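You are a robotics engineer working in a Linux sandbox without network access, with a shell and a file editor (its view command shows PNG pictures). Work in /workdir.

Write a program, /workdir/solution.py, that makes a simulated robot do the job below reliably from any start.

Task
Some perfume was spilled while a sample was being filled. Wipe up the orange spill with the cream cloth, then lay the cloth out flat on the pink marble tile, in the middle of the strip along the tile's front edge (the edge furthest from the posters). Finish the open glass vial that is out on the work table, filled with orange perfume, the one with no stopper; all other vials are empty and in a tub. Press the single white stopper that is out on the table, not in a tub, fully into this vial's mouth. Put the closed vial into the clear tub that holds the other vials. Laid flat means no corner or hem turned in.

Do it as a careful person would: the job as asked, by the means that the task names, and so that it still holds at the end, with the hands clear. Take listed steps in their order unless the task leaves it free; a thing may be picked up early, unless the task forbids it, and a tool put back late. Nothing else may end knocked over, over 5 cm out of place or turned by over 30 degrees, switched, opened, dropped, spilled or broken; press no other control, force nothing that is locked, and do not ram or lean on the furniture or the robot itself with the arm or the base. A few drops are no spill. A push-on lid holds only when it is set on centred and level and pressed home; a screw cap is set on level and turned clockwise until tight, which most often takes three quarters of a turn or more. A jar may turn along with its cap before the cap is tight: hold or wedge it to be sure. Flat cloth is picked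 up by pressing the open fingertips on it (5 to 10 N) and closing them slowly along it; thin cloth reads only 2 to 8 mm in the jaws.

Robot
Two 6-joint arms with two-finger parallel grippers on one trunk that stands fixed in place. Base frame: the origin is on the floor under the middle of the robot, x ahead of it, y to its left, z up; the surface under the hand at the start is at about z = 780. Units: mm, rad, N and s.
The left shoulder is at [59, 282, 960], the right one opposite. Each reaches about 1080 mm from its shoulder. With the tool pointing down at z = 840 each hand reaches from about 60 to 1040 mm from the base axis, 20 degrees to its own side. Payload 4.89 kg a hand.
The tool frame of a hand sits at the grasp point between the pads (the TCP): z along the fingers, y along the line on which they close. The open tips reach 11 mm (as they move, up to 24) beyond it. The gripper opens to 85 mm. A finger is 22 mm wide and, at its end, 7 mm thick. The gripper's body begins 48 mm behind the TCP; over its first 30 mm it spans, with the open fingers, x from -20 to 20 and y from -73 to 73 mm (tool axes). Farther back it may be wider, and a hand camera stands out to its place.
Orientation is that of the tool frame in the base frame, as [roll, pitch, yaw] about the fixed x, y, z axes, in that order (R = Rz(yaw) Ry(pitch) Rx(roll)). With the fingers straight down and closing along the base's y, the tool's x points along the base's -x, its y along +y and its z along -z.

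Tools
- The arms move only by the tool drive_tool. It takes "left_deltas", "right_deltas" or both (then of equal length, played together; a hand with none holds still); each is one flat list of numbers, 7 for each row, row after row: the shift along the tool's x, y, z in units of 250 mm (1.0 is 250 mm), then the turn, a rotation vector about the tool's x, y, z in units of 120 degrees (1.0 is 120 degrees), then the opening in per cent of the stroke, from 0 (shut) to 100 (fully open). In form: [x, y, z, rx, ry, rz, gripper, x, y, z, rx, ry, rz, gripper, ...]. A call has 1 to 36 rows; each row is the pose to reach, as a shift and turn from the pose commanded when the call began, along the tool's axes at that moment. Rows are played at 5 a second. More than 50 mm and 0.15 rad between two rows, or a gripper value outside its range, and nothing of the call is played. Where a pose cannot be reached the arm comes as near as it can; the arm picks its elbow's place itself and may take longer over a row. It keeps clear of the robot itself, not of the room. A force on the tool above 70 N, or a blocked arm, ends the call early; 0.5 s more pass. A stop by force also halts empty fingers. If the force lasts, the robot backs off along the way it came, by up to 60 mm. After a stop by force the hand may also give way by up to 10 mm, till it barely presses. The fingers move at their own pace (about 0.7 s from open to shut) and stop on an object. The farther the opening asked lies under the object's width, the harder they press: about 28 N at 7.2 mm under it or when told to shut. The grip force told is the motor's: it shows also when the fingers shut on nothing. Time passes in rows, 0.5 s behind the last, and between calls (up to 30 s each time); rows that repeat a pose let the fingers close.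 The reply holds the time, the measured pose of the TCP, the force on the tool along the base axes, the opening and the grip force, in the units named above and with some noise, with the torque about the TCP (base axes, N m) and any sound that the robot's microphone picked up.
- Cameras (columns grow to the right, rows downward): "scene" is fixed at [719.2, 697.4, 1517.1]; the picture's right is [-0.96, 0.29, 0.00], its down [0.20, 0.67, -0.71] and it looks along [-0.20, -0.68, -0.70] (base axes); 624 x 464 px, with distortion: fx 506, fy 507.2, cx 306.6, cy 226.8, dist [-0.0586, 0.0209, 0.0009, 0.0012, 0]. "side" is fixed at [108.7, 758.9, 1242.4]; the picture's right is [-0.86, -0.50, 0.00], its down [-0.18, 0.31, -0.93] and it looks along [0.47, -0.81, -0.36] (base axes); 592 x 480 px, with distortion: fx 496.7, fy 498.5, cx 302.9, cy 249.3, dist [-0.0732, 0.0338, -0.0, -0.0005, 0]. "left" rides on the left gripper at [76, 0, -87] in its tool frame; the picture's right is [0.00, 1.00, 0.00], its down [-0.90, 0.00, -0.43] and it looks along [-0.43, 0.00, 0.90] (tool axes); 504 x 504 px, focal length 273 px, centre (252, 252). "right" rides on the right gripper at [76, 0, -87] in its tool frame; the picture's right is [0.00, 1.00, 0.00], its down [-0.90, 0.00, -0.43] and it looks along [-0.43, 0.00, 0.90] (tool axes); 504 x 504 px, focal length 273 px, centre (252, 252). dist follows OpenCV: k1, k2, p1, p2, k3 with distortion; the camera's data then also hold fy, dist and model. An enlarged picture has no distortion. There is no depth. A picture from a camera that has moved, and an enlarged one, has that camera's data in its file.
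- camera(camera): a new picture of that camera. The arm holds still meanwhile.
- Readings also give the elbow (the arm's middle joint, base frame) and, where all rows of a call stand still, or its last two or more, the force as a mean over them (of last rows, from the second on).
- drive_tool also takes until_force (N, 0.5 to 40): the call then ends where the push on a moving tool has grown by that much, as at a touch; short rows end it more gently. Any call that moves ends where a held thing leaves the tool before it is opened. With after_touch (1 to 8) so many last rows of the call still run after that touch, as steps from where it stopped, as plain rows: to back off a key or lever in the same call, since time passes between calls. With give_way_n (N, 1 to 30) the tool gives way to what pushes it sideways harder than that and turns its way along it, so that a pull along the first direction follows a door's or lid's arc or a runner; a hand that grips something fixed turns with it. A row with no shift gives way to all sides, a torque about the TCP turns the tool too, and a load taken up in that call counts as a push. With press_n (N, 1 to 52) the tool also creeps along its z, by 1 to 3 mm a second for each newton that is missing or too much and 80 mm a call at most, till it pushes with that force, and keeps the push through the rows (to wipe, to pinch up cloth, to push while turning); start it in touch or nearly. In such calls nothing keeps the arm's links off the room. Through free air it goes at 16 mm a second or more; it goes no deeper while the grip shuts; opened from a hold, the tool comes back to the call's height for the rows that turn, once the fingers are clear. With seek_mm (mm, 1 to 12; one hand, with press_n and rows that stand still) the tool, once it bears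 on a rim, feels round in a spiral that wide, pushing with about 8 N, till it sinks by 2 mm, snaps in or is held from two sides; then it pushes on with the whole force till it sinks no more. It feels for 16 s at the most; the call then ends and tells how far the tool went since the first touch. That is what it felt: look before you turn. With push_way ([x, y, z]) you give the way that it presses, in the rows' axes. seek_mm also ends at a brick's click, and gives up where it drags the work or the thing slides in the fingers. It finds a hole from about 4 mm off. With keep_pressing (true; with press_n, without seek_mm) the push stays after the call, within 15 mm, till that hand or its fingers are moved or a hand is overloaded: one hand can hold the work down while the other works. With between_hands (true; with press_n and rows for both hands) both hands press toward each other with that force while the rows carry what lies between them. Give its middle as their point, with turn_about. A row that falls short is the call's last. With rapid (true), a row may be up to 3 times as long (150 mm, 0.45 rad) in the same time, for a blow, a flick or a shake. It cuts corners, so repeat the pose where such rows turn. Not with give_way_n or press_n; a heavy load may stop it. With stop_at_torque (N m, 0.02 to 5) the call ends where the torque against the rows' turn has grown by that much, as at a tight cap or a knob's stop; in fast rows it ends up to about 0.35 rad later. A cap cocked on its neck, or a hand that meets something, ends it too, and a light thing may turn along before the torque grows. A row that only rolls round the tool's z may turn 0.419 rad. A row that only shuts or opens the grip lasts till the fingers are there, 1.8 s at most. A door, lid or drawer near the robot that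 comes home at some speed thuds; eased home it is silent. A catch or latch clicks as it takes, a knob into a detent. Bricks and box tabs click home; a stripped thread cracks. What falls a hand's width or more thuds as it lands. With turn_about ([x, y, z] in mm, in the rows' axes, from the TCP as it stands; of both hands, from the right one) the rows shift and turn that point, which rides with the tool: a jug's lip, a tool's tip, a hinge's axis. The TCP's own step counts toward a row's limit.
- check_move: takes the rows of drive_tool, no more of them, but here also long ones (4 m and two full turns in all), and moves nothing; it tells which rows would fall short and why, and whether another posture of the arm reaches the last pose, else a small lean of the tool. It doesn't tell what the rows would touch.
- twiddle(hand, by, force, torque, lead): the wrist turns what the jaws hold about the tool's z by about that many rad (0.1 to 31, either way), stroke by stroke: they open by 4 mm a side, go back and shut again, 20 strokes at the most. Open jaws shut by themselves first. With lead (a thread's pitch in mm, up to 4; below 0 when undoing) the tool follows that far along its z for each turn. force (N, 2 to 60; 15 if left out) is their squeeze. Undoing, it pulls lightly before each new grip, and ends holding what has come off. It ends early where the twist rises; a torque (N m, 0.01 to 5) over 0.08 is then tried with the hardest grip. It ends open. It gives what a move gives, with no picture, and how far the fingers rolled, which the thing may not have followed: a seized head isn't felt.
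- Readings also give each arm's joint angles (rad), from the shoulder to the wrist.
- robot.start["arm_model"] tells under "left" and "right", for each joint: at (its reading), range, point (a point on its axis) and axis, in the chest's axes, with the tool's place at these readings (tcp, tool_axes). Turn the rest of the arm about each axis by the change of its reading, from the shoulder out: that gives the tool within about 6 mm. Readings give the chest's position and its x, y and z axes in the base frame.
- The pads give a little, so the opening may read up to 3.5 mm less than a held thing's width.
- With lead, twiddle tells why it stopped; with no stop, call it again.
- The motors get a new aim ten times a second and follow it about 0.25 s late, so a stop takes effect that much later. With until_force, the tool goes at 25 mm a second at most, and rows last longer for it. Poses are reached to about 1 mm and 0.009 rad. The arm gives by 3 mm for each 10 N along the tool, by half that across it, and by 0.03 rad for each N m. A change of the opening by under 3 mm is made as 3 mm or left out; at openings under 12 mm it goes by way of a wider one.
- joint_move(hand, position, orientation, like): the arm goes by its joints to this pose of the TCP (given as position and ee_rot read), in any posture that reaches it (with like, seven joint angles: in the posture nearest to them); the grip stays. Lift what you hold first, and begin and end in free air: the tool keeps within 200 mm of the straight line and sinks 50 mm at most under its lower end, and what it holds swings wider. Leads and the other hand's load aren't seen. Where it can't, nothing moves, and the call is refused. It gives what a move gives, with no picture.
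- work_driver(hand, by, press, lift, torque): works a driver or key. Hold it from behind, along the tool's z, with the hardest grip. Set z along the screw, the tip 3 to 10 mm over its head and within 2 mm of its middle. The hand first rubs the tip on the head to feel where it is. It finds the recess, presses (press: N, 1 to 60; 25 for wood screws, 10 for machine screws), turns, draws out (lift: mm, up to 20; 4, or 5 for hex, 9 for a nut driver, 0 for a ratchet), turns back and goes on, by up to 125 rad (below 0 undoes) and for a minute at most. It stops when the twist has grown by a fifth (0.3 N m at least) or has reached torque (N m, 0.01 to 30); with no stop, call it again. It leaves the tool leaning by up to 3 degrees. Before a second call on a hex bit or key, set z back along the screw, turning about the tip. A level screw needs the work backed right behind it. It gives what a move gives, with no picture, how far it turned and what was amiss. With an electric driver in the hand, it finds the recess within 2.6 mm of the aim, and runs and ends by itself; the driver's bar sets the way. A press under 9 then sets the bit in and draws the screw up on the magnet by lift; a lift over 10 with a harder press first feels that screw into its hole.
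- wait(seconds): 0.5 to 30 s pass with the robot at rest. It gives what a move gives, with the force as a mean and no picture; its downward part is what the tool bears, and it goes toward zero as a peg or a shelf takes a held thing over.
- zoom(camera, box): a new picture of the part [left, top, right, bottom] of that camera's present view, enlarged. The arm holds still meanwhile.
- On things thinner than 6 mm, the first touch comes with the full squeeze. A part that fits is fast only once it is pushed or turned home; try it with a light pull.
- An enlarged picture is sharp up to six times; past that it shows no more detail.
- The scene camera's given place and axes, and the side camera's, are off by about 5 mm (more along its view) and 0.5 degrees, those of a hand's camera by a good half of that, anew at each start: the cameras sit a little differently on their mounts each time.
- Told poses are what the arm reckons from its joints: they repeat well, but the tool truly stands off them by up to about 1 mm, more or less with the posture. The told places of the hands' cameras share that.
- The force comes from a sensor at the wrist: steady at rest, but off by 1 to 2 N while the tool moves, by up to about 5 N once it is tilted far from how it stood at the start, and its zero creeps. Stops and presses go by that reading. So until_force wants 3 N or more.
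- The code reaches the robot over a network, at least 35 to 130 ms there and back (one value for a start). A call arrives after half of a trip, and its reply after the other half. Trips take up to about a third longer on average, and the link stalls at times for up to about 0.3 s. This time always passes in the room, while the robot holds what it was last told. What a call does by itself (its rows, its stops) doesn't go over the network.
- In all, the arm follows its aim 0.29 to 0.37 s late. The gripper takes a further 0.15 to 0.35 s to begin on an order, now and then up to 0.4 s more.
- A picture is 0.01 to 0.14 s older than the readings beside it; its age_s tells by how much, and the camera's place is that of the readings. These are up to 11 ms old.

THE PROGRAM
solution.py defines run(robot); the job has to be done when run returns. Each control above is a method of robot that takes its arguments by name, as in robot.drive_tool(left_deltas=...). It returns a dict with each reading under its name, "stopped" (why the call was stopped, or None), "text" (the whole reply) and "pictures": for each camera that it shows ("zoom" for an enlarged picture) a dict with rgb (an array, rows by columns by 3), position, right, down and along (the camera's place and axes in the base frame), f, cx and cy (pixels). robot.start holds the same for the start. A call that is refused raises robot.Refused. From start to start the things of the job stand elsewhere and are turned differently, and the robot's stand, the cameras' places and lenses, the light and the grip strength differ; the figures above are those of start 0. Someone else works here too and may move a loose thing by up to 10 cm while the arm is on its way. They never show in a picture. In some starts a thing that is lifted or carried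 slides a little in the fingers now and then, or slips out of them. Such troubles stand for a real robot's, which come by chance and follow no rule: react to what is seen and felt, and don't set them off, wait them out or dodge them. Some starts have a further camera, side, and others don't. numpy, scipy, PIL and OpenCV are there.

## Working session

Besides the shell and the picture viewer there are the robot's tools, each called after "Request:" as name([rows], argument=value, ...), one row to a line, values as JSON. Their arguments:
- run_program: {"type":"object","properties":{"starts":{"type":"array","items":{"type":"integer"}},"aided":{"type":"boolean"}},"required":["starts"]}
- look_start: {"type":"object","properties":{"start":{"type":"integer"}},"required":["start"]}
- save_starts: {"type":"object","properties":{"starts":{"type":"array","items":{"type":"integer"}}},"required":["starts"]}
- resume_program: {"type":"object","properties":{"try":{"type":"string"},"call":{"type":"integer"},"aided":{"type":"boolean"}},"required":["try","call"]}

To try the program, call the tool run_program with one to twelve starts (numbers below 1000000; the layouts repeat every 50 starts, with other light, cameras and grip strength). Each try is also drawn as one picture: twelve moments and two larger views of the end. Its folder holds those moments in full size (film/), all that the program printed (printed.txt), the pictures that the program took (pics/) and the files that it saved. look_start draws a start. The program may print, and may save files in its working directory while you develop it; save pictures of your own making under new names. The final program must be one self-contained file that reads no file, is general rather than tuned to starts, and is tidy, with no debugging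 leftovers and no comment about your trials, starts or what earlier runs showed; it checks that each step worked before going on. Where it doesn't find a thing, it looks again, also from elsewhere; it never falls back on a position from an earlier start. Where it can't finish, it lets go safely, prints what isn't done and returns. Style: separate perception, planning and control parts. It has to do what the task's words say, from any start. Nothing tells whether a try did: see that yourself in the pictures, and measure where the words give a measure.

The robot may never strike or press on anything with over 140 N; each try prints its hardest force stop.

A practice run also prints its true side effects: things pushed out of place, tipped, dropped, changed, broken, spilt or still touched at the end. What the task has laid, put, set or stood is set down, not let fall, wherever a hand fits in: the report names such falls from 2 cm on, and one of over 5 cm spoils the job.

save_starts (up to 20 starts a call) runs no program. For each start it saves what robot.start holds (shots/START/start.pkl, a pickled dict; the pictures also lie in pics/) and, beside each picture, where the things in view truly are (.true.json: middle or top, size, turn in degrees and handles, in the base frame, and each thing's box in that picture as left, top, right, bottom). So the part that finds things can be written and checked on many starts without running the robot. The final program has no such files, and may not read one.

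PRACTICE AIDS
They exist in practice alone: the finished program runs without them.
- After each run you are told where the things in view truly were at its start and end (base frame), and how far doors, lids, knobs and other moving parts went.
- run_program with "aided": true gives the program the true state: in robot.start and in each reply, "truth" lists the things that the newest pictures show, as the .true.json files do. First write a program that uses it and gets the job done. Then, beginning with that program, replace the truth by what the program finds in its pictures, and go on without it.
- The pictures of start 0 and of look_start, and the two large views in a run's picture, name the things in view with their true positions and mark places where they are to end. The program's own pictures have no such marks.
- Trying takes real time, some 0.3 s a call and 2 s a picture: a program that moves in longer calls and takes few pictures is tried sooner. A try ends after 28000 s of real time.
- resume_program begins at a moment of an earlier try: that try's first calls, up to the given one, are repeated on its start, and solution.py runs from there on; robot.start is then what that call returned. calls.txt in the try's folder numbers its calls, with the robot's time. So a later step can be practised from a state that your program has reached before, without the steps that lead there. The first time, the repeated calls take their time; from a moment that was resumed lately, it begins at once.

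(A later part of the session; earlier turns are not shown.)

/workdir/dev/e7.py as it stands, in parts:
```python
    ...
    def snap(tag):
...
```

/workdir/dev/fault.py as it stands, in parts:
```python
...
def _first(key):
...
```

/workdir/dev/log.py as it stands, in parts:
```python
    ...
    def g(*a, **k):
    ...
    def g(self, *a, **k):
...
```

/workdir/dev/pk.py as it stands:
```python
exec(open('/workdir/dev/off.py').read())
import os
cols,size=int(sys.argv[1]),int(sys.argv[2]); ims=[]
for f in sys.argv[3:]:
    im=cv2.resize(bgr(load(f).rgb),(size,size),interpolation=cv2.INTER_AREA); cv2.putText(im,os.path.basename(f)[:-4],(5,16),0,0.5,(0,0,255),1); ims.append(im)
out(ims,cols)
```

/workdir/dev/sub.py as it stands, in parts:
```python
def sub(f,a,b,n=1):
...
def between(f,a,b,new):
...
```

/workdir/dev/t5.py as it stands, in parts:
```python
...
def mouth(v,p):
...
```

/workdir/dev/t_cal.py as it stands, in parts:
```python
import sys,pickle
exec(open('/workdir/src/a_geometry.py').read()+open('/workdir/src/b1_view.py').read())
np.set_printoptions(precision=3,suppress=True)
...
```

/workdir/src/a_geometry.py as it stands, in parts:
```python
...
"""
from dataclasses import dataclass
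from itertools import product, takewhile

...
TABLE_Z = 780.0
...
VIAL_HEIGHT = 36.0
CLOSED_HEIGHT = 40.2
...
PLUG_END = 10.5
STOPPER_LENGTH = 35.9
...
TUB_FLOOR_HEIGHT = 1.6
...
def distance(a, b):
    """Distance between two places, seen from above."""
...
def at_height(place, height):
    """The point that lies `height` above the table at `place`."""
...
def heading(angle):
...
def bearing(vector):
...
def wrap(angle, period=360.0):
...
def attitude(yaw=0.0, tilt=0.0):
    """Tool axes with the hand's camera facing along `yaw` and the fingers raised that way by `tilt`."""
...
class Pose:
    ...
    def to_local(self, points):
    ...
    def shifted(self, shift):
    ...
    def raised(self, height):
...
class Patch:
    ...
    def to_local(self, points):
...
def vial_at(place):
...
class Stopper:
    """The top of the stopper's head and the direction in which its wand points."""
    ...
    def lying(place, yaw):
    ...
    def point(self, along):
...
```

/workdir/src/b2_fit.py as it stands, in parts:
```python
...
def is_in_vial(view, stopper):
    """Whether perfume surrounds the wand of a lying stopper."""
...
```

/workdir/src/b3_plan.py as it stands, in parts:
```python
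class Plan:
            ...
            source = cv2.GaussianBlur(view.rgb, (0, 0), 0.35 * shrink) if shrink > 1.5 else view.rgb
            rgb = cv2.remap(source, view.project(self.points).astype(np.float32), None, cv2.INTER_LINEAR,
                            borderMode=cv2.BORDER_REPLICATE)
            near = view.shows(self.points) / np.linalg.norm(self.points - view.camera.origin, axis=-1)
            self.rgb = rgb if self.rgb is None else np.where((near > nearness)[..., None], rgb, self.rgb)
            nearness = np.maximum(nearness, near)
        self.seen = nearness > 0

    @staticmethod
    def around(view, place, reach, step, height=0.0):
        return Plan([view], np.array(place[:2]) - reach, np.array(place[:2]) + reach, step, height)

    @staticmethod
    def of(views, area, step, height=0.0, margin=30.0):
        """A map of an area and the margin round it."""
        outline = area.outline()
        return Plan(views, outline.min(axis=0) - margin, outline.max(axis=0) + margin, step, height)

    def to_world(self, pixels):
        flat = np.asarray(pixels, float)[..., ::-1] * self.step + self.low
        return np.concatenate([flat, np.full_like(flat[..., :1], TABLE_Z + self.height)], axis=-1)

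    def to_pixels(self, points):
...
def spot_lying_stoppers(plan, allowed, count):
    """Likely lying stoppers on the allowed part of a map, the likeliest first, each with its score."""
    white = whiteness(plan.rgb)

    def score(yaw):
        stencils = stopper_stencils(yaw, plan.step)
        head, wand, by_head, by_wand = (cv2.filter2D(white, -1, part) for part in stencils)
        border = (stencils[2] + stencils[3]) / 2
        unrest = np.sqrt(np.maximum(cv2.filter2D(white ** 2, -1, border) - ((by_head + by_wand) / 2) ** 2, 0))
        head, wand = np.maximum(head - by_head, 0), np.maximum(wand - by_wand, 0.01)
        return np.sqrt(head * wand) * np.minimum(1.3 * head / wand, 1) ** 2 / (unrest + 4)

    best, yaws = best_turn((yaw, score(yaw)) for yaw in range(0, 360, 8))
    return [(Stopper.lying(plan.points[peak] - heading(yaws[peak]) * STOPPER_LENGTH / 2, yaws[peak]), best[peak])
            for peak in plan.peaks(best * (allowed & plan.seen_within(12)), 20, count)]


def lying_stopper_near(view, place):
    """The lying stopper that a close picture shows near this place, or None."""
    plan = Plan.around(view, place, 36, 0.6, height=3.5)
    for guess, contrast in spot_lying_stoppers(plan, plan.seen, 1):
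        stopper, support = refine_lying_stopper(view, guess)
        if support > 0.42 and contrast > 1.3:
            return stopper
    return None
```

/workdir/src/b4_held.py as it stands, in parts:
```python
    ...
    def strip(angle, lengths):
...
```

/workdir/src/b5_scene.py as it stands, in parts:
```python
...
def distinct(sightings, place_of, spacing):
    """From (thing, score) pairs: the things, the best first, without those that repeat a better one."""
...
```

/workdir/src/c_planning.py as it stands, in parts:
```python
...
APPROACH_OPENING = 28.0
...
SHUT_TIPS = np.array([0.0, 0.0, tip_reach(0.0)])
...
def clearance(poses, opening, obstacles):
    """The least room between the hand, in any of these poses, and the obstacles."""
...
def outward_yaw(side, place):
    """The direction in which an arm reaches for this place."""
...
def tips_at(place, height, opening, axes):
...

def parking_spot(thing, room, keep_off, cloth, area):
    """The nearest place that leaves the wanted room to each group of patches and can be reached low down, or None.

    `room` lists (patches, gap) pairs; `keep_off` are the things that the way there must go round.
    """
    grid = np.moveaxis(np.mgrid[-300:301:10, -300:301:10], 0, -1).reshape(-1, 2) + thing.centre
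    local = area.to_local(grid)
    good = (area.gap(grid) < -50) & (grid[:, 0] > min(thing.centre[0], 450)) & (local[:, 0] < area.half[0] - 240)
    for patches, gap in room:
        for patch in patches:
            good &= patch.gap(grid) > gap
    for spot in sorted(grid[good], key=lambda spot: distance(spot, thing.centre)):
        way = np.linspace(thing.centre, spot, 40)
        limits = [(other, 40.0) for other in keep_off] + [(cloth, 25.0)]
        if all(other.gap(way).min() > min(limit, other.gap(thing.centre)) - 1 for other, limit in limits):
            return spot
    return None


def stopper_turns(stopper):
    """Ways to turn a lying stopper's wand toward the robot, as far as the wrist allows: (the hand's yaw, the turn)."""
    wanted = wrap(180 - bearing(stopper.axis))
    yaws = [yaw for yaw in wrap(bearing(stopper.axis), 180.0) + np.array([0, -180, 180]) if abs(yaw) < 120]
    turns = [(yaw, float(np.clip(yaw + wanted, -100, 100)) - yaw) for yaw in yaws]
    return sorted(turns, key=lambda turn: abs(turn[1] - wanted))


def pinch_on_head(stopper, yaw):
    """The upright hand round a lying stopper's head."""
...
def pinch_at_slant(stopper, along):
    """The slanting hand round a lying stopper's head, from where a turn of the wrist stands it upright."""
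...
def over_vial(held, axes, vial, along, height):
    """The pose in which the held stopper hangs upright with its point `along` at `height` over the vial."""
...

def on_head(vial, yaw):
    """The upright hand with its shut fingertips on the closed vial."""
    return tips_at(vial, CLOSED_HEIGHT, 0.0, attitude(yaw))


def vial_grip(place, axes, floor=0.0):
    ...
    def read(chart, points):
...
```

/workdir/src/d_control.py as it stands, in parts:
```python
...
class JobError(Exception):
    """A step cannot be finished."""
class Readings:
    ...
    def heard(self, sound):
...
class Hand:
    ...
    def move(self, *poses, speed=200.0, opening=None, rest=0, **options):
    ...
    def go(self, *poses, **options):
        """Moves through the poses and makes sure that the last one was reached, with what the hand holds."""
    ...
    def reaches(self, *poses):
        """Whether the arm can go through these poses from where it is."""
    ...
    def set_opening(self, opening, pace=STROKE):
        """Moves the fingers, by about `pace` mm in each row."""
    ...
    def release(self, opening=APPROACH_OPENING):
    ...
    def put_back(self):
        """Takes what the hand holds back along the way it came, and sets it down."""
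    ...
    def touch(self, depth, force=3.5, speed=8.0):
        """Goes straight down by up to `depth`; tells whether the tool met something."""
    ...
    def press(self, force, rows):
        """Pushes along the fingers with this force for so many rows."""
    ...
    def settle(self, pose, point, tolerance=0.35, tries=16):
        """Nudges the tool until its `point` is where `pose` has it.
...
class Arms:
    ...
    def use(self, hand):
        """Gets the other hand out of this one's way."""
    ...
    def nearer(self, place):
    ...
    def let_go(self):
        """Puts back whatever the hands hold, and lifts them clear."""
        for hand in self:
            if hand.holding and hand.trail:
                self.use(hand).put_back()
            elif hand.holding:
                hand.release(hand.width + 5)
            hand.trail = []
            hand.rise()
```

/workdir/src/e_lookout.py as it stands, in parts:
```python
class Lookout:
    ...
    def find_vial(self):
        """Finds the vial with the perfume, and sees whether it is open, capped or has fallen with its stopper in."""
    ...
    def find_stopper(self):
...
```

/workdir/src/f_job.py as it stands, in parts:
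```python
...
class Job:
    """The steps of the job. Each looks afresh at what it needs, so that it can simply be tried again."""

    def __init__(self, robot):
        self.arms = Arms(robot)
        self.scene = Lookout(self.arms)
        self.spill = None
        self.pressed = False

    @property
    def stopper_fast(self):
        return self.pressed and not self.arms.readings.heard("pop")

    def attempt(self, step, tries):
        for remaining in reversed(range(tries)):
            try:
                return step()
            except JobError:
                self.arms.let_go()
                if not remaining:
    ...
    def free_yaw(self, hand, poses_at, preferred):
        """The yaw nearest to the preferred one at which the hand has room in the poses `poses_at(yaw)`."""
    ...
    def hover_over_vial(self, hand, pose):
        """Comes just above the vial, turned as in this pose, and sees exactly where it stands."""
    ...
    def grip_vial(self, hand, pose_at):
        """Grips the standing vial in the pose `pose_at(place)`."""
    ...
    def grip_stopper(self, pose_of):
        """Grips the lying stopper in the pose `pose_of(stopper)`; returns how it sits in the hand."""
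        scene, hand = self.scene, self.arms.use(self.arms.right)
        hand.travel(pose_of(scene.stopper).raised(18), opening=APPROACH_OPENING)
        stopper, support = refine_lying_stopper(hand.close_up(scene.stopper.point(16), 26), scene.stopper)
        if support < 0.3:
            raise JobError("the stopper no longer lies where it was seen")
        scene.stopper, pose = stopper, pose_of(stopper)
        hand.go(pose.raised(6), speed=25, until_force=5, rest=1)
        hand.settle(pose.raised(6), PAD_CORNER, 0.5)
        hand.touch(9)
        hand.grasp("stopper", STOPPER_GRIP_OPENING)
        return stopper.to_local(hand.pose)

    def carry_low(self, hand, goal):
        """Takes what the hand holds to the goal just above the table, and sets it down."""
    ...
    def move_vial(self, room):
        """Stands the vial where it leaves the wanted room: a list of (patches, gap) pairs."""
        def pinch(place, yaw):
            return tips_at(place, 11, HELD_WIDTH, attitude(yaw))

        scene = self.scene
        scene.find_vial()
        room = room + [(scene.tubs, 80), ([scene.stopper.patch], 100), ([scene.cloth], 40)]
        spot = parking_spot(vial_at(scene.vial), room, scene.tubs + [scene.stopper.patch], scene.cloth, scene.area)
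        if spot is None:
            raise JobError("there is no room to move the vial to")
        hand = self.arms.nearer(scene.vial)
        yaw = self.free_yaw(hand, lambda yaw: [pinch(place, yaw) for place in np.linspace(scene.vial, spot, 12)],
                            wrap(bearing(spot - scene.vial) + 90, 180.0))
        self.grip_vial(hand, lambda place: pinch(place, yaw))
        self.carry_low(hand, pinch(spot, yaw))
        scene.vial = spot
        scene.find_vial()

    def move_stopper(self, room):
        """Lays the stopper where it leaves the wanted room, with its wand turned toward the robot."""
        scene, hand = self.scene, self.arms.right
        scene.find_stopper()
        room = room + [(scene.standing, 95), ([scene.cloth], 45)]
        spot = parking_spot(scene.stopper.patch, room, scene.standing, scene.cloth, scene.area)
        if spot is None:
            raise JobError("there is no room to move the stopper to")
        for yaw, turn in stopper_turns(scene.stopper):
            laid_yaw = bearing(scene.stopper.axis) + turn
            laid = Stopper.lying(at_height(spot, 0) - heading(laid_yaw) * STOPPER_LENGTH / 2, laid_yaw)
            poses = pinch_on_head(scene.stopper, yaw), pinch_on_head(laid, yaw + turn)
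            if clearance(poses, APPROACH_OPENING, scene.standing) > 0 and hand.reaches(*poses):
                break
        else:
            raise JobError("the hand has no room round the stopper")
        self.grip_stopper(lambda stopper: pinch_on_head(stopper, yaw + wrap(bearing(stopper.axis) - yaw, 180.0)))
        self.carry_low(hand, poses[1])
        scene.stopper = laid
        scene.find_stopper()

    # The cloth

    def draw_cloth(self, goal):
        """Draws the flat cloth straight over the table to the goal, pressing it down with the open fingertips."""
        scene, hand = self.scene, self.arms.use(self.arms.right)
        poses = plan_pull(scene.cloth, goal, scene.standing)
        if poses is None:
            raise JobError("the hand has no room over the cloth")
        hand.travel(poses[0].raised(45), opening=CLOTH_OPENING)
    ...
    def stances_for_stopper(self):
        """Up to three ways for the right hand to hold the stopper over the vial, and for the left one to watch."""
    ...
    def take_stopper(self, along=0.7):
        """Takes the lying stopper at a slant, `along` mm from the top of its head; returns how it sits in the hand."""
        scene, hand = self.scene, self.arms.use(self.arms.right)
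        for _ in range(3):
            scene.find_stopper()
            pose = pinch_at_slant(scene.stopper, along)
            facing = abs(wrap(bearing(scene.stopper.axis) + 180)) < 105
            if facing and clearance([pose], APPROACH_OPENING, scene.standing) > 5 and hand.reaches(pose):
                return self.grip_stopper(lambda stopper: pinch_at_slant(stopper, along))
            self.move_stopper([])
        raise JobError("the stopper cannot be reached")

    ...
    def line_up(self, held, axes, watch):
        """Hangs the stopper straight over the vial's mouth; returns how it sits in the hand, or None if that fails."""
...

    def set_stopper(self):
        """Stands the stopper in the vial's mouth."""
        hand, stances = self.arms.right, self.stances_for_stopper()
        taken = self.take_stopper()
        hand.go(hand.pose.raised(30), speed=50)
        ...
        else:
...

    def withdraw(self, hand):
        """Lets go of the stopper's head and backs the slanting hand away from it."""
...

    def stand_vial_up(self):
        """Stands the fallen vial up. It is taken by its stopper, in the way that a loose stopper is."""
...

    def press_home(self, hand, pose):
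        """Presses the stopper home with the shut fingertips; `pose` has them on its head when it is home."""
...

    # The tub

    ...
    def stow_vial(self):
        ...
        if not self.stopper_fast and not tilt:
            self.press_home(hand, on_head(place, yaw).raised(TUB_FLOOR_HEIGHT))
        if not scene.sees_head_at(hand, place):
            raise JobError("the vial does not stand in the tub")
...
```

```bash
cd /workdir && sed -n '/INJECT/,/cannot be reached/p' runs/022_start103/log.txt | cut -c1-170 | head -60
```

```text
 147.3 !! INJECT drop T([660.8 -13.9 900.4])
 158.3 !! line_up what the right hand held slipped out
 159.6 > close_vial
 170.2     refine_lying_stopper (V28) -> (S([773.03 149.12 786.48],[-0.92  0.35 -0.15]) 0.05)
 170.2     refine_vial (V28) -> ([773.86 174.53] 0.45)
 170.2     is_open (V28) -> True
 170.2 > set_stopper
 170.2 > stances_for_stopper
 170.2 < stances_for_stopper (([3] T([731.53 308.28 936.43])) ([3] T([670.32 269.19 936.43])) ([3] T([634.79 156.06 936.43])))
 170.2 > take_stopper
 178.9     refine_lying_stopper (V29) -> (S([ 527.99 -123.31  786.48],[ 0.97 -0.17 -0.15]) 0.03)
 178.9 > survey
 202.8     refine_tub (V31) -> (P(910.3,109.4,91.8) 0.63)
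 202.8     refine_tub (V32) -> (P(910.8,109.4,91.9) 0.70)
 202.8     refine_tub (V35) -> (P(911.0,110.6,92.5) 0.71)
 202.8     refine_tub (V34) -> (P(852.0,-274.2,104.3) 0.63)
 202.8     refine_tub (V35) -> (P(852.0,-271.8,105.1) 0.44)
 202.8     refine_tub (V31) -> (P(663.0,-58.8,-1.3) 0.24)
 202.8     find_tubs () -> (P(911.0,110.6,92.5) P(852.0,-274.2,104.3))
 217.4     refine_lying_stopper (V36) -> (S([672.16  -5.46 786.48],[-0.83 -0.54 -0.15]) 0.56)
 217.4 > move_stopper
 219.7     refine_lying_stopper (V37) -> (S([672.38  -5.14 786.48],[-0.83 -0.54 -0.15]) 0.55)
 219.7 > grip_stopper
 223.6     refine_lying_stopper (V38) -> (S([672.95  -4.56 786.48],[-0.83 -0.54 -0.15]) 0.54)
 225.3     settle 0 [-0.13  0.3  -0.23]
 227.6     * stopped in row 6 (right hand): touch  right [673.2  -4.4 805.8] [-0.1 -0.1  1.3] w 28.10
 230.8     grasp stopper 10.60 20.00 T([673.4  -4.1 806.2])
 230.8 < grip_stopper S([ 0.65 -0.1  19.71],[0.99 0.   0.15])
 230.8 > carry_low
 242.4     refine_lying_stopper (V39) -> (S([674.42  58.2  786.48],[-0.99 -0.04 -0.15]) 0.55)
 244.5     refine_lying_stopper (V40) -> (S([674.26  57.95 786.48],[-0.99 -0.04 -0.15]) 0.58)
 244.5 > move_stopper
 246.8     refine_lying_stopper (V41) -> (S([674.45  58.06 786.48],[-0.99 -0.04 -0.15]) 0.55)
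 246.8 > grip_stopper
 250.6     refine_lying_stopper (V42) -> (S([675.61  57.74 786.48],[-0.99 -0.04 -0.15]) 0.59)
 252.3     settle 0 [ 0.24 -0.15 -0.  ]
 254.4     * stopped in row 6 (right hand): touch  right [675.8  58.3 805.7] [0.2 0.  1.8] w 28.10
 258.3     grasp stopper 10.60 20.20 T([675.5  57.7 806.1])
 258.3 < grip_stopper S([-0.11  0.04 19.62],[ 0.99 -0.    0.15])
 258.3 > carry_low
 268.6     refine_lying_stopper (V43) -> (S([671.26  66.82 786.48],[-0.99  0.01 -0.15]) 0.53)
 270.8     refine_lying_stopper (V44) -> (S([671.44  66.84 786.48],[-0.99  0.02 -0.15]) 0.53)
 270.8 > move_stopper
 273.1     refine_lying_stopper (V45) -> (S([671.45  66.79 786.48],[-0.99  0.02 -0.15]) 0.56)
 273.1 > grip_stopper
 276.8     refine_lying_stopper (V46) -> (S([673.75  66.18 786.48],[-0.99  0.02 -0.15]) 0.59)
 278.6     settle 0 [ 0.05  0.03 -0.26]
 280.7     * stopped in row 6 (right hand): touch  right [673.9  66.3 805.7] [0.4 0.  1.4] w 28.50
 284.2     grasp stopper 10.30 19.80 T([673.9  65.4 806.1])
 284.2 < grip_stopper S([ 0.18  0.85 19.61],[0.99 0.   0.15])
 284.2 > carry_low
 294.8     refine_lying_stopper (V47) -> (S([668.31  75.28 786.48],[-0.97 -0.19 -0.15]) 0.52)
 294.8 !! take_stopper the stopper cannot be reached
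```

```bash
cd /workdir && sed -n '/INJECT/,/was not found/p' runs/022_start154/log.txt | grep -v refine_tub | cut -c1-170 | head -60; python3 dev/pk.py 4 400 runs/022_start411/v03[0-5].pkl
```

```text
 259.0 !! INJECT drop T([475.1 146.3 844.5])
 268.7 !! lower_into_tub what the left hand held slipped out
 270.4 > stow_vial
 280.7     find_heads () -> [18]
 284.8     refine_lying_stopper (V46) -> (S([373.57  74.35 786.48],[-0.94  0.29 -0.15]) 0.03)
 284.8     refine_vial (V46) -> ([327.61  70.77] 0.02)
 284.8 > survey
 303.8     find_tubs () -> (P(753.5,269.8,69.6) P(799.7,-174.9,106.5))
 319.0     refine_lying_stopper (V53) -> (S([504.5  182.25 786.48],[-0.31 -0.94 -0.15]) 0.56)
 319.0     is_in_vial (V53) -> True
 319.0 > close_vial
 321.0     refine_lying_stopper (V54) -> (S([504.51 182.09 786.48],[-0.31 -0.94 -0.15]) 0.55)
 321.0     is_in_vial (V54) -> True
 321.0 > stand_vial_up
 321.0 > move_stopper
 329.0     refine_lying_stopper (V55) -> (S([504.43 181.08 786.48],[-0.38 -0.91 -0.15]) 0.61)
 329.0 > survey
 353.1     find_tubs () -> (P(753.4,270.0,69.8))
 366.0     refine_lying_stopper (V62) -> (S([833.66 -29.64 786.48],[ 0.67  0.73 -0.15]) 0.18)
 368.5     refine_lying_stopper (V63) -> (S([883.64  20.41 786.48],[-0.73 -0.67 -0.15]) 0.14)
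 371.8     refine_lying_stopper (V64) -> (S([504.43 181.1  786.48],[-0.37 -0.92 -0.15]) 0.61)
 375.3     refine_lying_stopper (V65) -> (S([881.28  18.94 786.48],[-0.72 -0.68 -0.15]) 0.30)
 377.7     refine_lying_stopper (V66) -> (S([833.82 -29.4  786.48],[ 0.67  0.73 -0.15]) 0.17)
 377.7 > survey
 401.1     find_tubs () -> (P(752.7,270.3,69.8) P(800.3,-172.6,104.8))
 413.8     refine_lying_stopper (V73) -> (S([833.13 -29.12 786.48],[ 0.68  0.72 -0.15]) 0.18)
 416.3     refine_lying_stopper (V74) -> (S([880.58  18.55 786.48],[-0.72 -0.68 -0.15]) 0.28)
 419.7     refine_lying_stopper (V75) -> (S([504.34 180.92 786.48],[-0.38 -0.91 -0.15]) 0.60)
 423.1     refine_lying_stopper (V76) -> (S([881.66  19.02 786.48],[-0.72 -0.68 -0.15]) 0.28)
 425.6     refine_lying_stopper (V77) -> (S([833.77 -29.26 786.48],[ 0.67  0.73 -0.15]) 0.15)
 425.6 > survey
 448.9     find_tubs () -> (P(800.4,-175.4,104.9) P(753.7,269.9,69.8))
 461.9     refine_lying_stopper (V84) -> (S([831.73 -28.11 786.48],[ 0.76  0.64 -0.15]) 0.21)
 464.3     refine_lying_stopper (V85) -> (S([880.81  18.56 786.48],[-0.72 -0.68 -0.15]) 0.28)
 466.7     refine_lying_stopper (V86) -> (S([833.91 -28.92 786.48],[ 0.67  0.73 -0.15]) 0.17)
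 469.2     refine_lying_stopper (V87) -> (S([881.27  18.78 786.48],[-0.72 -0.68 -0.15]) 0.30)
 472.5     refine_lying_stopper (V88) -> (S([504.4  181.2  786.48],[-0.37 -0.91 -0.15]) 0.63)
 472.5 !! move_stopper the loose stopper was not found
```

View /workdir/view/m.jpg

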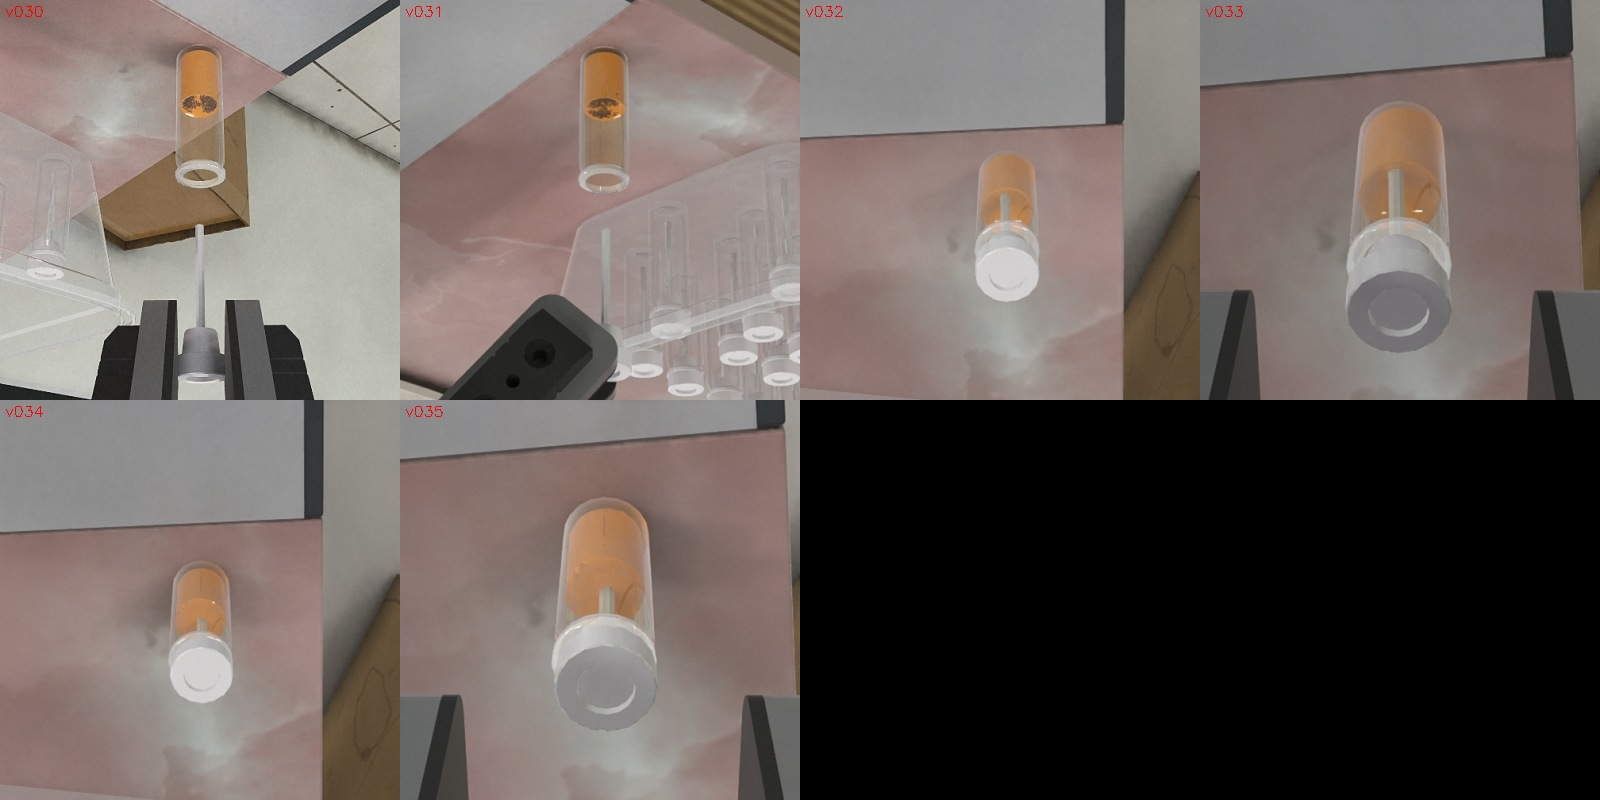

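```bash
cd /workdir && cat > dev/t9.py <<'EOF'
import re,glob,numpy as np,sys
for d in sorted(sum([glob.glob(f'/workdir/runs/{a}_start*') for a in sys.argv[1:]],[])):
    L=open(d+'/log.txt').read()
    i=L.find('> withdraw'); 
    if i<0: i=L.find('> press_')
    m=list(re.finditer(r'< measure_over_vial S\(\[(.*?)\],\[(.*?)\]\)',L[:i]))
    if not m: continue
    m=m[-1]; top,ax=(np.array(g.split(),float) for g in m.groups()); ax/=np.linalg.norm(ax)
    rest=L[m.end():]
    s=re.search(r'settle (\d+) (\[.*?\])\n(.*)',rest)
    t=re.search(r'row (\d+).*?\[(.*?)\] \[(.*?)\]',s[3]) if 'right hand' in s[3] else None
    z=round(float(t[2].split()[2])-(top+10.5*ax)@ax-816,1) if t else None
    h=re.search(r'> press_.*?touch .*?\[(.*?)\]',rest,re.S)
    print(d.split('/')[-1].ljust(18),'plug',z,t and (t[1],t[3]),'settle',s[2],'head',h and round(float(h[1].split()[2])-804,1))
EOF
python3 dev/t9.py 016 017 021 022
```

```text
016_start10        plug None None settle [0.16 0.23 0.34] head 41.4
016_start11        plug None None settle [-0.18 -0.16 -0.23] head 41.4
016_start12        plug None None settle [-0.01 -0.11 -0.63] head 41.1
016_start13        plug None None settle [-0.31  0.24 -0.07] head 41.0
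016_start14        plug None None settle [ 0.06 -0.14  0.15] head 41.4
016_start15        plug None None settle [0.25 0.07 0.14] head 41.1
016_start16        plug None None settle [-0.05 -0.23 -0.33] head 41.3
016_start3         plug None None settle [ 0.6  -0.19 -0.16] head 40.7
016_start4         plug None None settle [ 0.17 -0.13  0.55] head 41.7
016_start5         plug None None settle [0.17 0.19 0.19] head 41.4
016_start7         plug None None settle [ 0.09  0.16 -0.09] head 41.5
016_start8         plug None None settle [-0.31 -0.43 -0.47] head 41.6
017_start17        plug None None settle [-0.15 -0.15  0.07] head 41.7
017_start18        plug None None settle [-0.06 -0.4  -0.23] head 41.0
017_start19        plug None None settle [-0.43 -0.13 -0.41] head 41.6
017_start20        plug None None settle [0.21 0.07 0.22] head 40.6
017_start2022      plug None None settle [-0.04 -0.07 -0.34] head 41.3
017_start3023      plug None None settle [ 0.15  0.21 -0.05] head 41.8
017_start4024      plug None None settle [-0.41 -0.16 -0.1 ] head 41.5
017_start55025     plug None None settle [0.09 0.05 0.08] head 41.2
017_start66026     plug -2.8 ('7', '-2.2  1.7  1.8') settle [ 0.13 -0.02 -0.28] head 41.2
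017_start777027    plug None None settle [-0.26 -0.06  0.32] head 41.8
017_start888028    plug -1.9 ('7', '-1.4  0.5  0.1') settle [-0.23 -0.26 -0.6 ] head 41.5
021_start1021      plug None None settle [ 0.01 -0.15 -0.3 ] head 41.0
021_start20        plug None None settle [ 0.04  0.09 -0.68] head 40.7
021_start29        plug None None settle [-0.05 -0.44 -0.01] head 41.1
021_start30        plug None None settle [ 0.1  -0.27  0.6 ] head 41.5
021_start31        plug None None settle [-0.19  0.03  0.05] head 41.5
021_start32        plug None None settle [-0.22 -0.19  0.31] head 41.0
021_start33        plug None None settle [0.18 0.55 0.23] head 40.8
021_start34        plug None None settle [-0.19  0.03 -0.36] head 41.7
021_start35        plug None None settle [-0.24 -0.06 -0.19] head 41.1
021_start36        plug None None settle [-0.04 -0.05  0.45] head 41.4
021_start37        plug None None settle [-0.41 -0.01  0.2 ] head 41.7
021_start888028    plug None None settle [-0.32  0.2   0.01] head 41.4
022_start154       plug None None settle [-0.19  0.27  0.54] head 41.3
022_start205       plug 1.7 ('3', '0.9 0.7 1.7') settle [-0.07  0.43 -0.22] head 41.1
022_start257       plug None None settle [ 0.04 -0.35  0.5 ] head 40.4
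022_start308       plug None None settle [-0.17  0.16  0.02] head 41.4
022_start360       plug None None settle [ 0.09  0.38 -0.04] head 42.0
022_start411       plug 1.8 ('5', '1.1 0.2 0.5') settle [ 0.21  0.16 -0.16] head 46.1
022_start462       plug None None settle [-0.16  0.23  0.06] head 41.5
022_start513       plug None None settle [0.36 0.2  0.11] head 41.0
022_start52        plug 0.4 ('5', '-1.3 -0.1  1.9') settle [0.16 0.13 0.22] head 41.1
022_start564       plug None None settle [-0.36 -0.32 -0.06] head 41.2
022_start638       plug None None settle [-0.17 -0.   -0.09] head 41.9
```

```bash
cd /workdir && cat > /tmp/ed4.py <<'EOF'
exec(open('/workdir/dev/sub.py').read())
sub('a_geometry.py','from dataclasses import dataclass\n','from contextlib import suppress\nfrom dataclasses import dataclass\n')
sub('b3_plan.py','if support > 0.42 and contrast > 1.3:','if support > 0.42 and (contrast > 1.3 or is_in_vial(view, stopper)):')
between('c_planning.py','def parking_spot','def stopper_turns','''def parking_spots(thing, room, keep_off, cloth, area):
    """Places, the nearest first, that leave the wanted room to each group of patches and can be reached low down.

    `room` lists (patches, gap) pairs; `keep_off` are the things that the way there must go round.
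    """
    grid = np.moveaxis(np.mgrid[-300:301:10, -300:301:10], 0, -1).reshape(-1, 2) + thing.centre
    local = area.to_local(grid)
    good = (area.gap(grid) < -50) & (grid[:, 0] > min(thing.centre[0], 450)) & (local[:, 0] < area.half[0] - 240)
    for patches, gap in room:
        for patch in patches:
            good &= patch.gap(grid) > gap
    ways = np.linspace(thing.centre, grid, 40)
    for other, gap in [(other, 40.0) for other in keep_off] + [(cloth, 25.0)]:
        good &= other.gap(ways).min(axis=0) > min(gap, other.gap(thing.centre)) - 1
    return distinct([(spot, -distance(spot, thing.centre)) for spot in grid[good]], lambda spot: spot, 35)


''')
sub('a_geometry.py','''    @property
    def patch(self):
        """The room''','''    @staticmethod
    def lying_about(middle, yaw):
        return Stopper.lying(at_height(middle, 0.0) - heading(yaw) * STOPPER_LENGTH / 2, yaw)

    @property
    def patch(self):
        """The room''')
sub('b3_plan.py','Stopper.lying(plan.points[peak] - heading(yaws[peak]) * STOPPER_LENGTH / 2, yaws[peak])','Stopper.lying_about(plan.points[peak], yaws[peak])')
sub('d_control.py','''                self.use(hand).put_back()
''','''                with suppress(JobError):
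                    self.use(hand)
                hand.put_back()
''')
between('f_job.py','        spot = parking_spot(vial_at','        hand = self.arms.nearer(scene.vial)','''        spots = parking_spots(vial_at(scene.vial), room, scene.tubs + [scene.stopper.patch], scene.cloth, scene.area)
        if not spots:
            raise JobError("there is no room to move the vial to")
        spot = spots[0]
''')
between('f_job.py','    def move_stopper','    # The cloth','''    def can_take(self, stopper, margin=5.0):
        """Whether the right hand can take a stopper that lies like this at a slant."""
        pose = pinch_at_slant(stopper, 0.0)
        return abs(wrap(bearing(stopper.axis) + 180)) < 105 \\
            and clearance([pose], APPROACH_OPENING, self.scene.standing) > margin and self.arms.right.reaches(pose)

    def move_stopper(self, room):
        """Lays the stopper where it leaves the wanted room and can be taken, with its wand turned toward the robot."""
        scene, hand = self.scene, self.arms.right
        scene.find_stopper()
        room = room + [(scene.standing, 95), ([scene.cloth], 45)]
        spots = parking_spots(scene.stopper.patch, room, scene.standing, scene.cloth, scene.area)
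        spot = next((spot for spot in spots if self.can_take(Stopper.lying_about(spot, 180.0), 20.0)), None)
        if spot is None:
            raise JobError("there is no room to move the stopper to")
        for yaw, turn in stopper_turns(scene.stopper):
            laid = Stopper.lying_about(spot, bearing(scene.stopper.axis) + turn)
            poses = pinch_on_head(scene.stopper, yaw), pinch_on_head(laid, yaw + turn)
            if clearance(poses, APPROACH_OPENING, scene.standing) > 0 and hand.reaches(*poses):
                break
        else:
            raise JobError("the hand has no room round the stopper")
        self.grip_stopper(lambda stopper: pinch_on_head(stopper, yaw + wrap(bearing(stopper.axis) - yaw, 180.0)))
        self.carry_low(hand, poses[1])
        scene.stopper = laid
        scene.find_stopper()

''')
between('f_job.py','        scene, hand = self.scene, self.arms.use(self.arms.right)\n        for _ in range(3):\n            scene.find_stopper()','            self.move_stopper([])\n        raise','''        for _ in range(3):
            self.scene.find_stopper()
            if self.can_take(self.scene.stopper):
                return self.grip_stopper(lambda stopper: pinch_at_slant(stopper, along))
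''')
between('f_job.py','    def set_stopper','    def withdraw','''    def sink_plug(self, held, axes):
        """Lowers the wand into the vial and feels round for the mouth with the plug."""
        hand, plug = self.arms.right, held.point(PLUG_END)
        poised = over_vial(held, axes, self.scene.vial, PLUG_END, VIAL_HEIGHT + 2.0)
        hand.go(poised.raised(STOPPER_LENGTH - PLUG_END + 3), poised, speed=25, until_force=4, rest=1)
        for shift in [np.zeros(3)] * 2 + [0.7 * heading(angle) for angle in (0, 180, 90, 270)]:
            hand.settle(poised.shifted(shift), plug, 0.25)
            hand.touch(5.5, force=3, speed=5)
            if hand.pose.to_world(plug)[2] < TABLE_Z + VIAL_HEIGHT - 1.2:
                return
            hand.go(poised, speed=10)

    def set_stopper(self):
        """Stands the stopper in the vial's mouth."""
        hand, stances = self.arms.right, self.stances_for_stopper()
        taken = self.take_stopper()
        hand.go(hand.pose.raised(30), speed=50)
        for axes, watch in stances:
            held = self.line_up(taken, axes, watch)
            if held is not None:
                self.sink_plug(held, axes)
                self.withdraw(hand)
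                return
        raise JobError("the stopper could not be lined up with the vial")

''')
between('f_job.py','    def press_home','    # The tub','''    def feel_head(self, hand, pose):
        """Touches the stopper with the shut fingertips; returns how far it stands above where `pose` has them."""
        hand.set_opening(0.0)
        hand.go(pose.raised(9), speed=25, until_force=4, rest=1)
        hand.settle(pose.raised(9), SHUT_TIPS, 0.5)
        hand.touch(11.5, speed=4)
        height = hand.pose.origin[2] - pose.origin[2]
        if height < -1.7:
            raise JobError("there is no stopper in the vial")
        return height

    def press_home(self, hand, pose):
        """Presses the touched stopper home; `pose` has the shut fingertips on its head when it is home."""
        readings = self.arms.readings
        readings.sounds.clear()
        for force in (10, 18, 24):
            hand.press(force, 6)
            if readings.heard("snap"):
                break
        hand.move(hand.pose.raised(12), speed=15)
        self.pressed = readings.heard("snap") or self.feel_head(hand, pose) < 0.5
        hand.go(pose.raised(25), speed=40)
        if not self.stopper_fast:
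            raise JobError("the stopper does not go fully in")

    def close_vial(self):
        scene = self.scene
        scene.find_vial()
        if scene.vial_state == "fallen":
            self.stand_vial_up()
            scene.find_vial()
        if scene.vial_state == "open":
            self.set_stopper()
            scene.find_vial()
        if scene.vial_state != "capped":
            raise JobError("the vial does not stand with the stopper in its mouth")
        hand = self.arms.nearer(scene.vial)
        for turn in (0, -75, 15, -45):
            axes = attitude(self.free_yaw(hand, lambda yaw: [vial_grip(scene.vial, attitude(yaw))],
                                          outward_yaw(hand.name, scene.vial) + turn))
            self.hover_over_vial(hand, on_head(scene.vial, axes))
            if self.feel_head(hand, on_head(scene.vial, axes)) < 3.5:
                self.press_home(hand, on_head(scene.vial, axes))
                return
            # The plug rests on the rim. Rim and head are equally wide, so a grip round both of them centres it.
            hand.go(hand.pose.raised(10), speed=25)
            self.grip_vial(hand, lambda vial: vial_grip(vial, axes))
            hand.release()
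        raise JobError("the stopper does not drop into the vial's mouth")

''')
sub('c_planning.py','''def on_head(vial, yaw):
    """The upright hand with its shut fingertips on the closed vial."""
    return tips_at(vial, CLOSED_HEIGHT, 0.0, attitude(yaw))
''','''def on_head(place, axes, floor=0.0):
    """The hand with its shut fingertips on the closed vial."""
    return tips_at(place, floor + CLOSED_HEIGHT, 0.0, axes)
''')
sub('f_job.py','''            self.press_home(hand, on_head(place, yaw).raised(TUB_FLOOR_HEIGHT))
''','''            pose = on_head(place, attitude(yaw), TUB_FLOOR_HEIGHT)
            self.feel_head(hand, pose)
            self.press_home(hand, pose)
''')
EOF
python3 /tmp/ed4.py
cat >> dev/fault.py <<'EOF'
if _F in (15, 16, 17):
    _sp = Job.sink_plug
    def _sp1(self, held, axes):
        hand = self.arms.right
        if not _first('plug off'): return _sp(self, held, axes)
        if _F == 15:
            self.scene.vial = self.scene.vial + [0.9, -0.7]; return _sp(self, held, axes)
        d = [1.3, 0.0] if _F == 16 else [-0.8, 1.1]
        poised = over_vial(held, axes, self.scene.vial + d, PLUG_END, VIAL_HEIGHT + 2.0)
        hand.go(poised.raised(STOPPER_LENGTH - PLUG_END + 3), poised, speed=25, until_force=4, rest=1)
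        hand.settle(poised, held.point(PLUG_END), 0.25); hand.touch(5.5, force=3, speed=5)
    Job.sink_plug = _sp1
EOF
cat > dev/sum.py <<'EOF'
import re,sys,glob
for d in sorted(sum([glob.glob(f'/workdir/runs/{a}_start*') for a in sys.argv[1:]],[]),key=lambda d:(d.split('_start')[0],int(d.split('_start')[1]))):
    L=open(d+'/log.txt').read()
    sn=re.findall(r'heard: snap.*\n.*press (\d+)',L)
    fh=re.findall(r'< feel_head (\S+)',L)
    sp=[x.count('settle') for x in re.findall(r'> sink_plug(.*?)> withdraw',L,re.S)]
    room=re.findall(r'< choose_spot .* (-?\d+ \d+)\)',L)
    heads=re.findall(r'find_heads \(\) -> \[(\d+)',L)
    other=[x for x in re.findall(r'heard: (.*?) (?:left|right) \[',L) if x!='snap']
    print(d.split('/')[-1],'snap',*sn,'head',*fh,'sink',*sp,'spot',*room,'heads',*heads,*other,'mv'*L.count('> move_vial'),'ms'*L.count('> move_stopper'),'surv',L.count('> survey'),'draws',L.count('> draw_cloth'),'lineups',L.count('> line_up'),re.findall(r'cpu (\S+)',L))
    last=None
    for l in L.split('\n'):
        if '!!' in l or 'Traceback' in l or ('*' in l and 'touch' not in l and 'snap' not in l):
            if l[7:]!=last: print('     ',l.strip()[:170])
            last=l[7:]
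EOF
bash dev/make.sh dev/fault.py dev/log.py;  awk 'length>120{print FILENAME": "FNR}' src/*.py
```

```text
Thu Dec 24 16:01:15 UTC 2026
```

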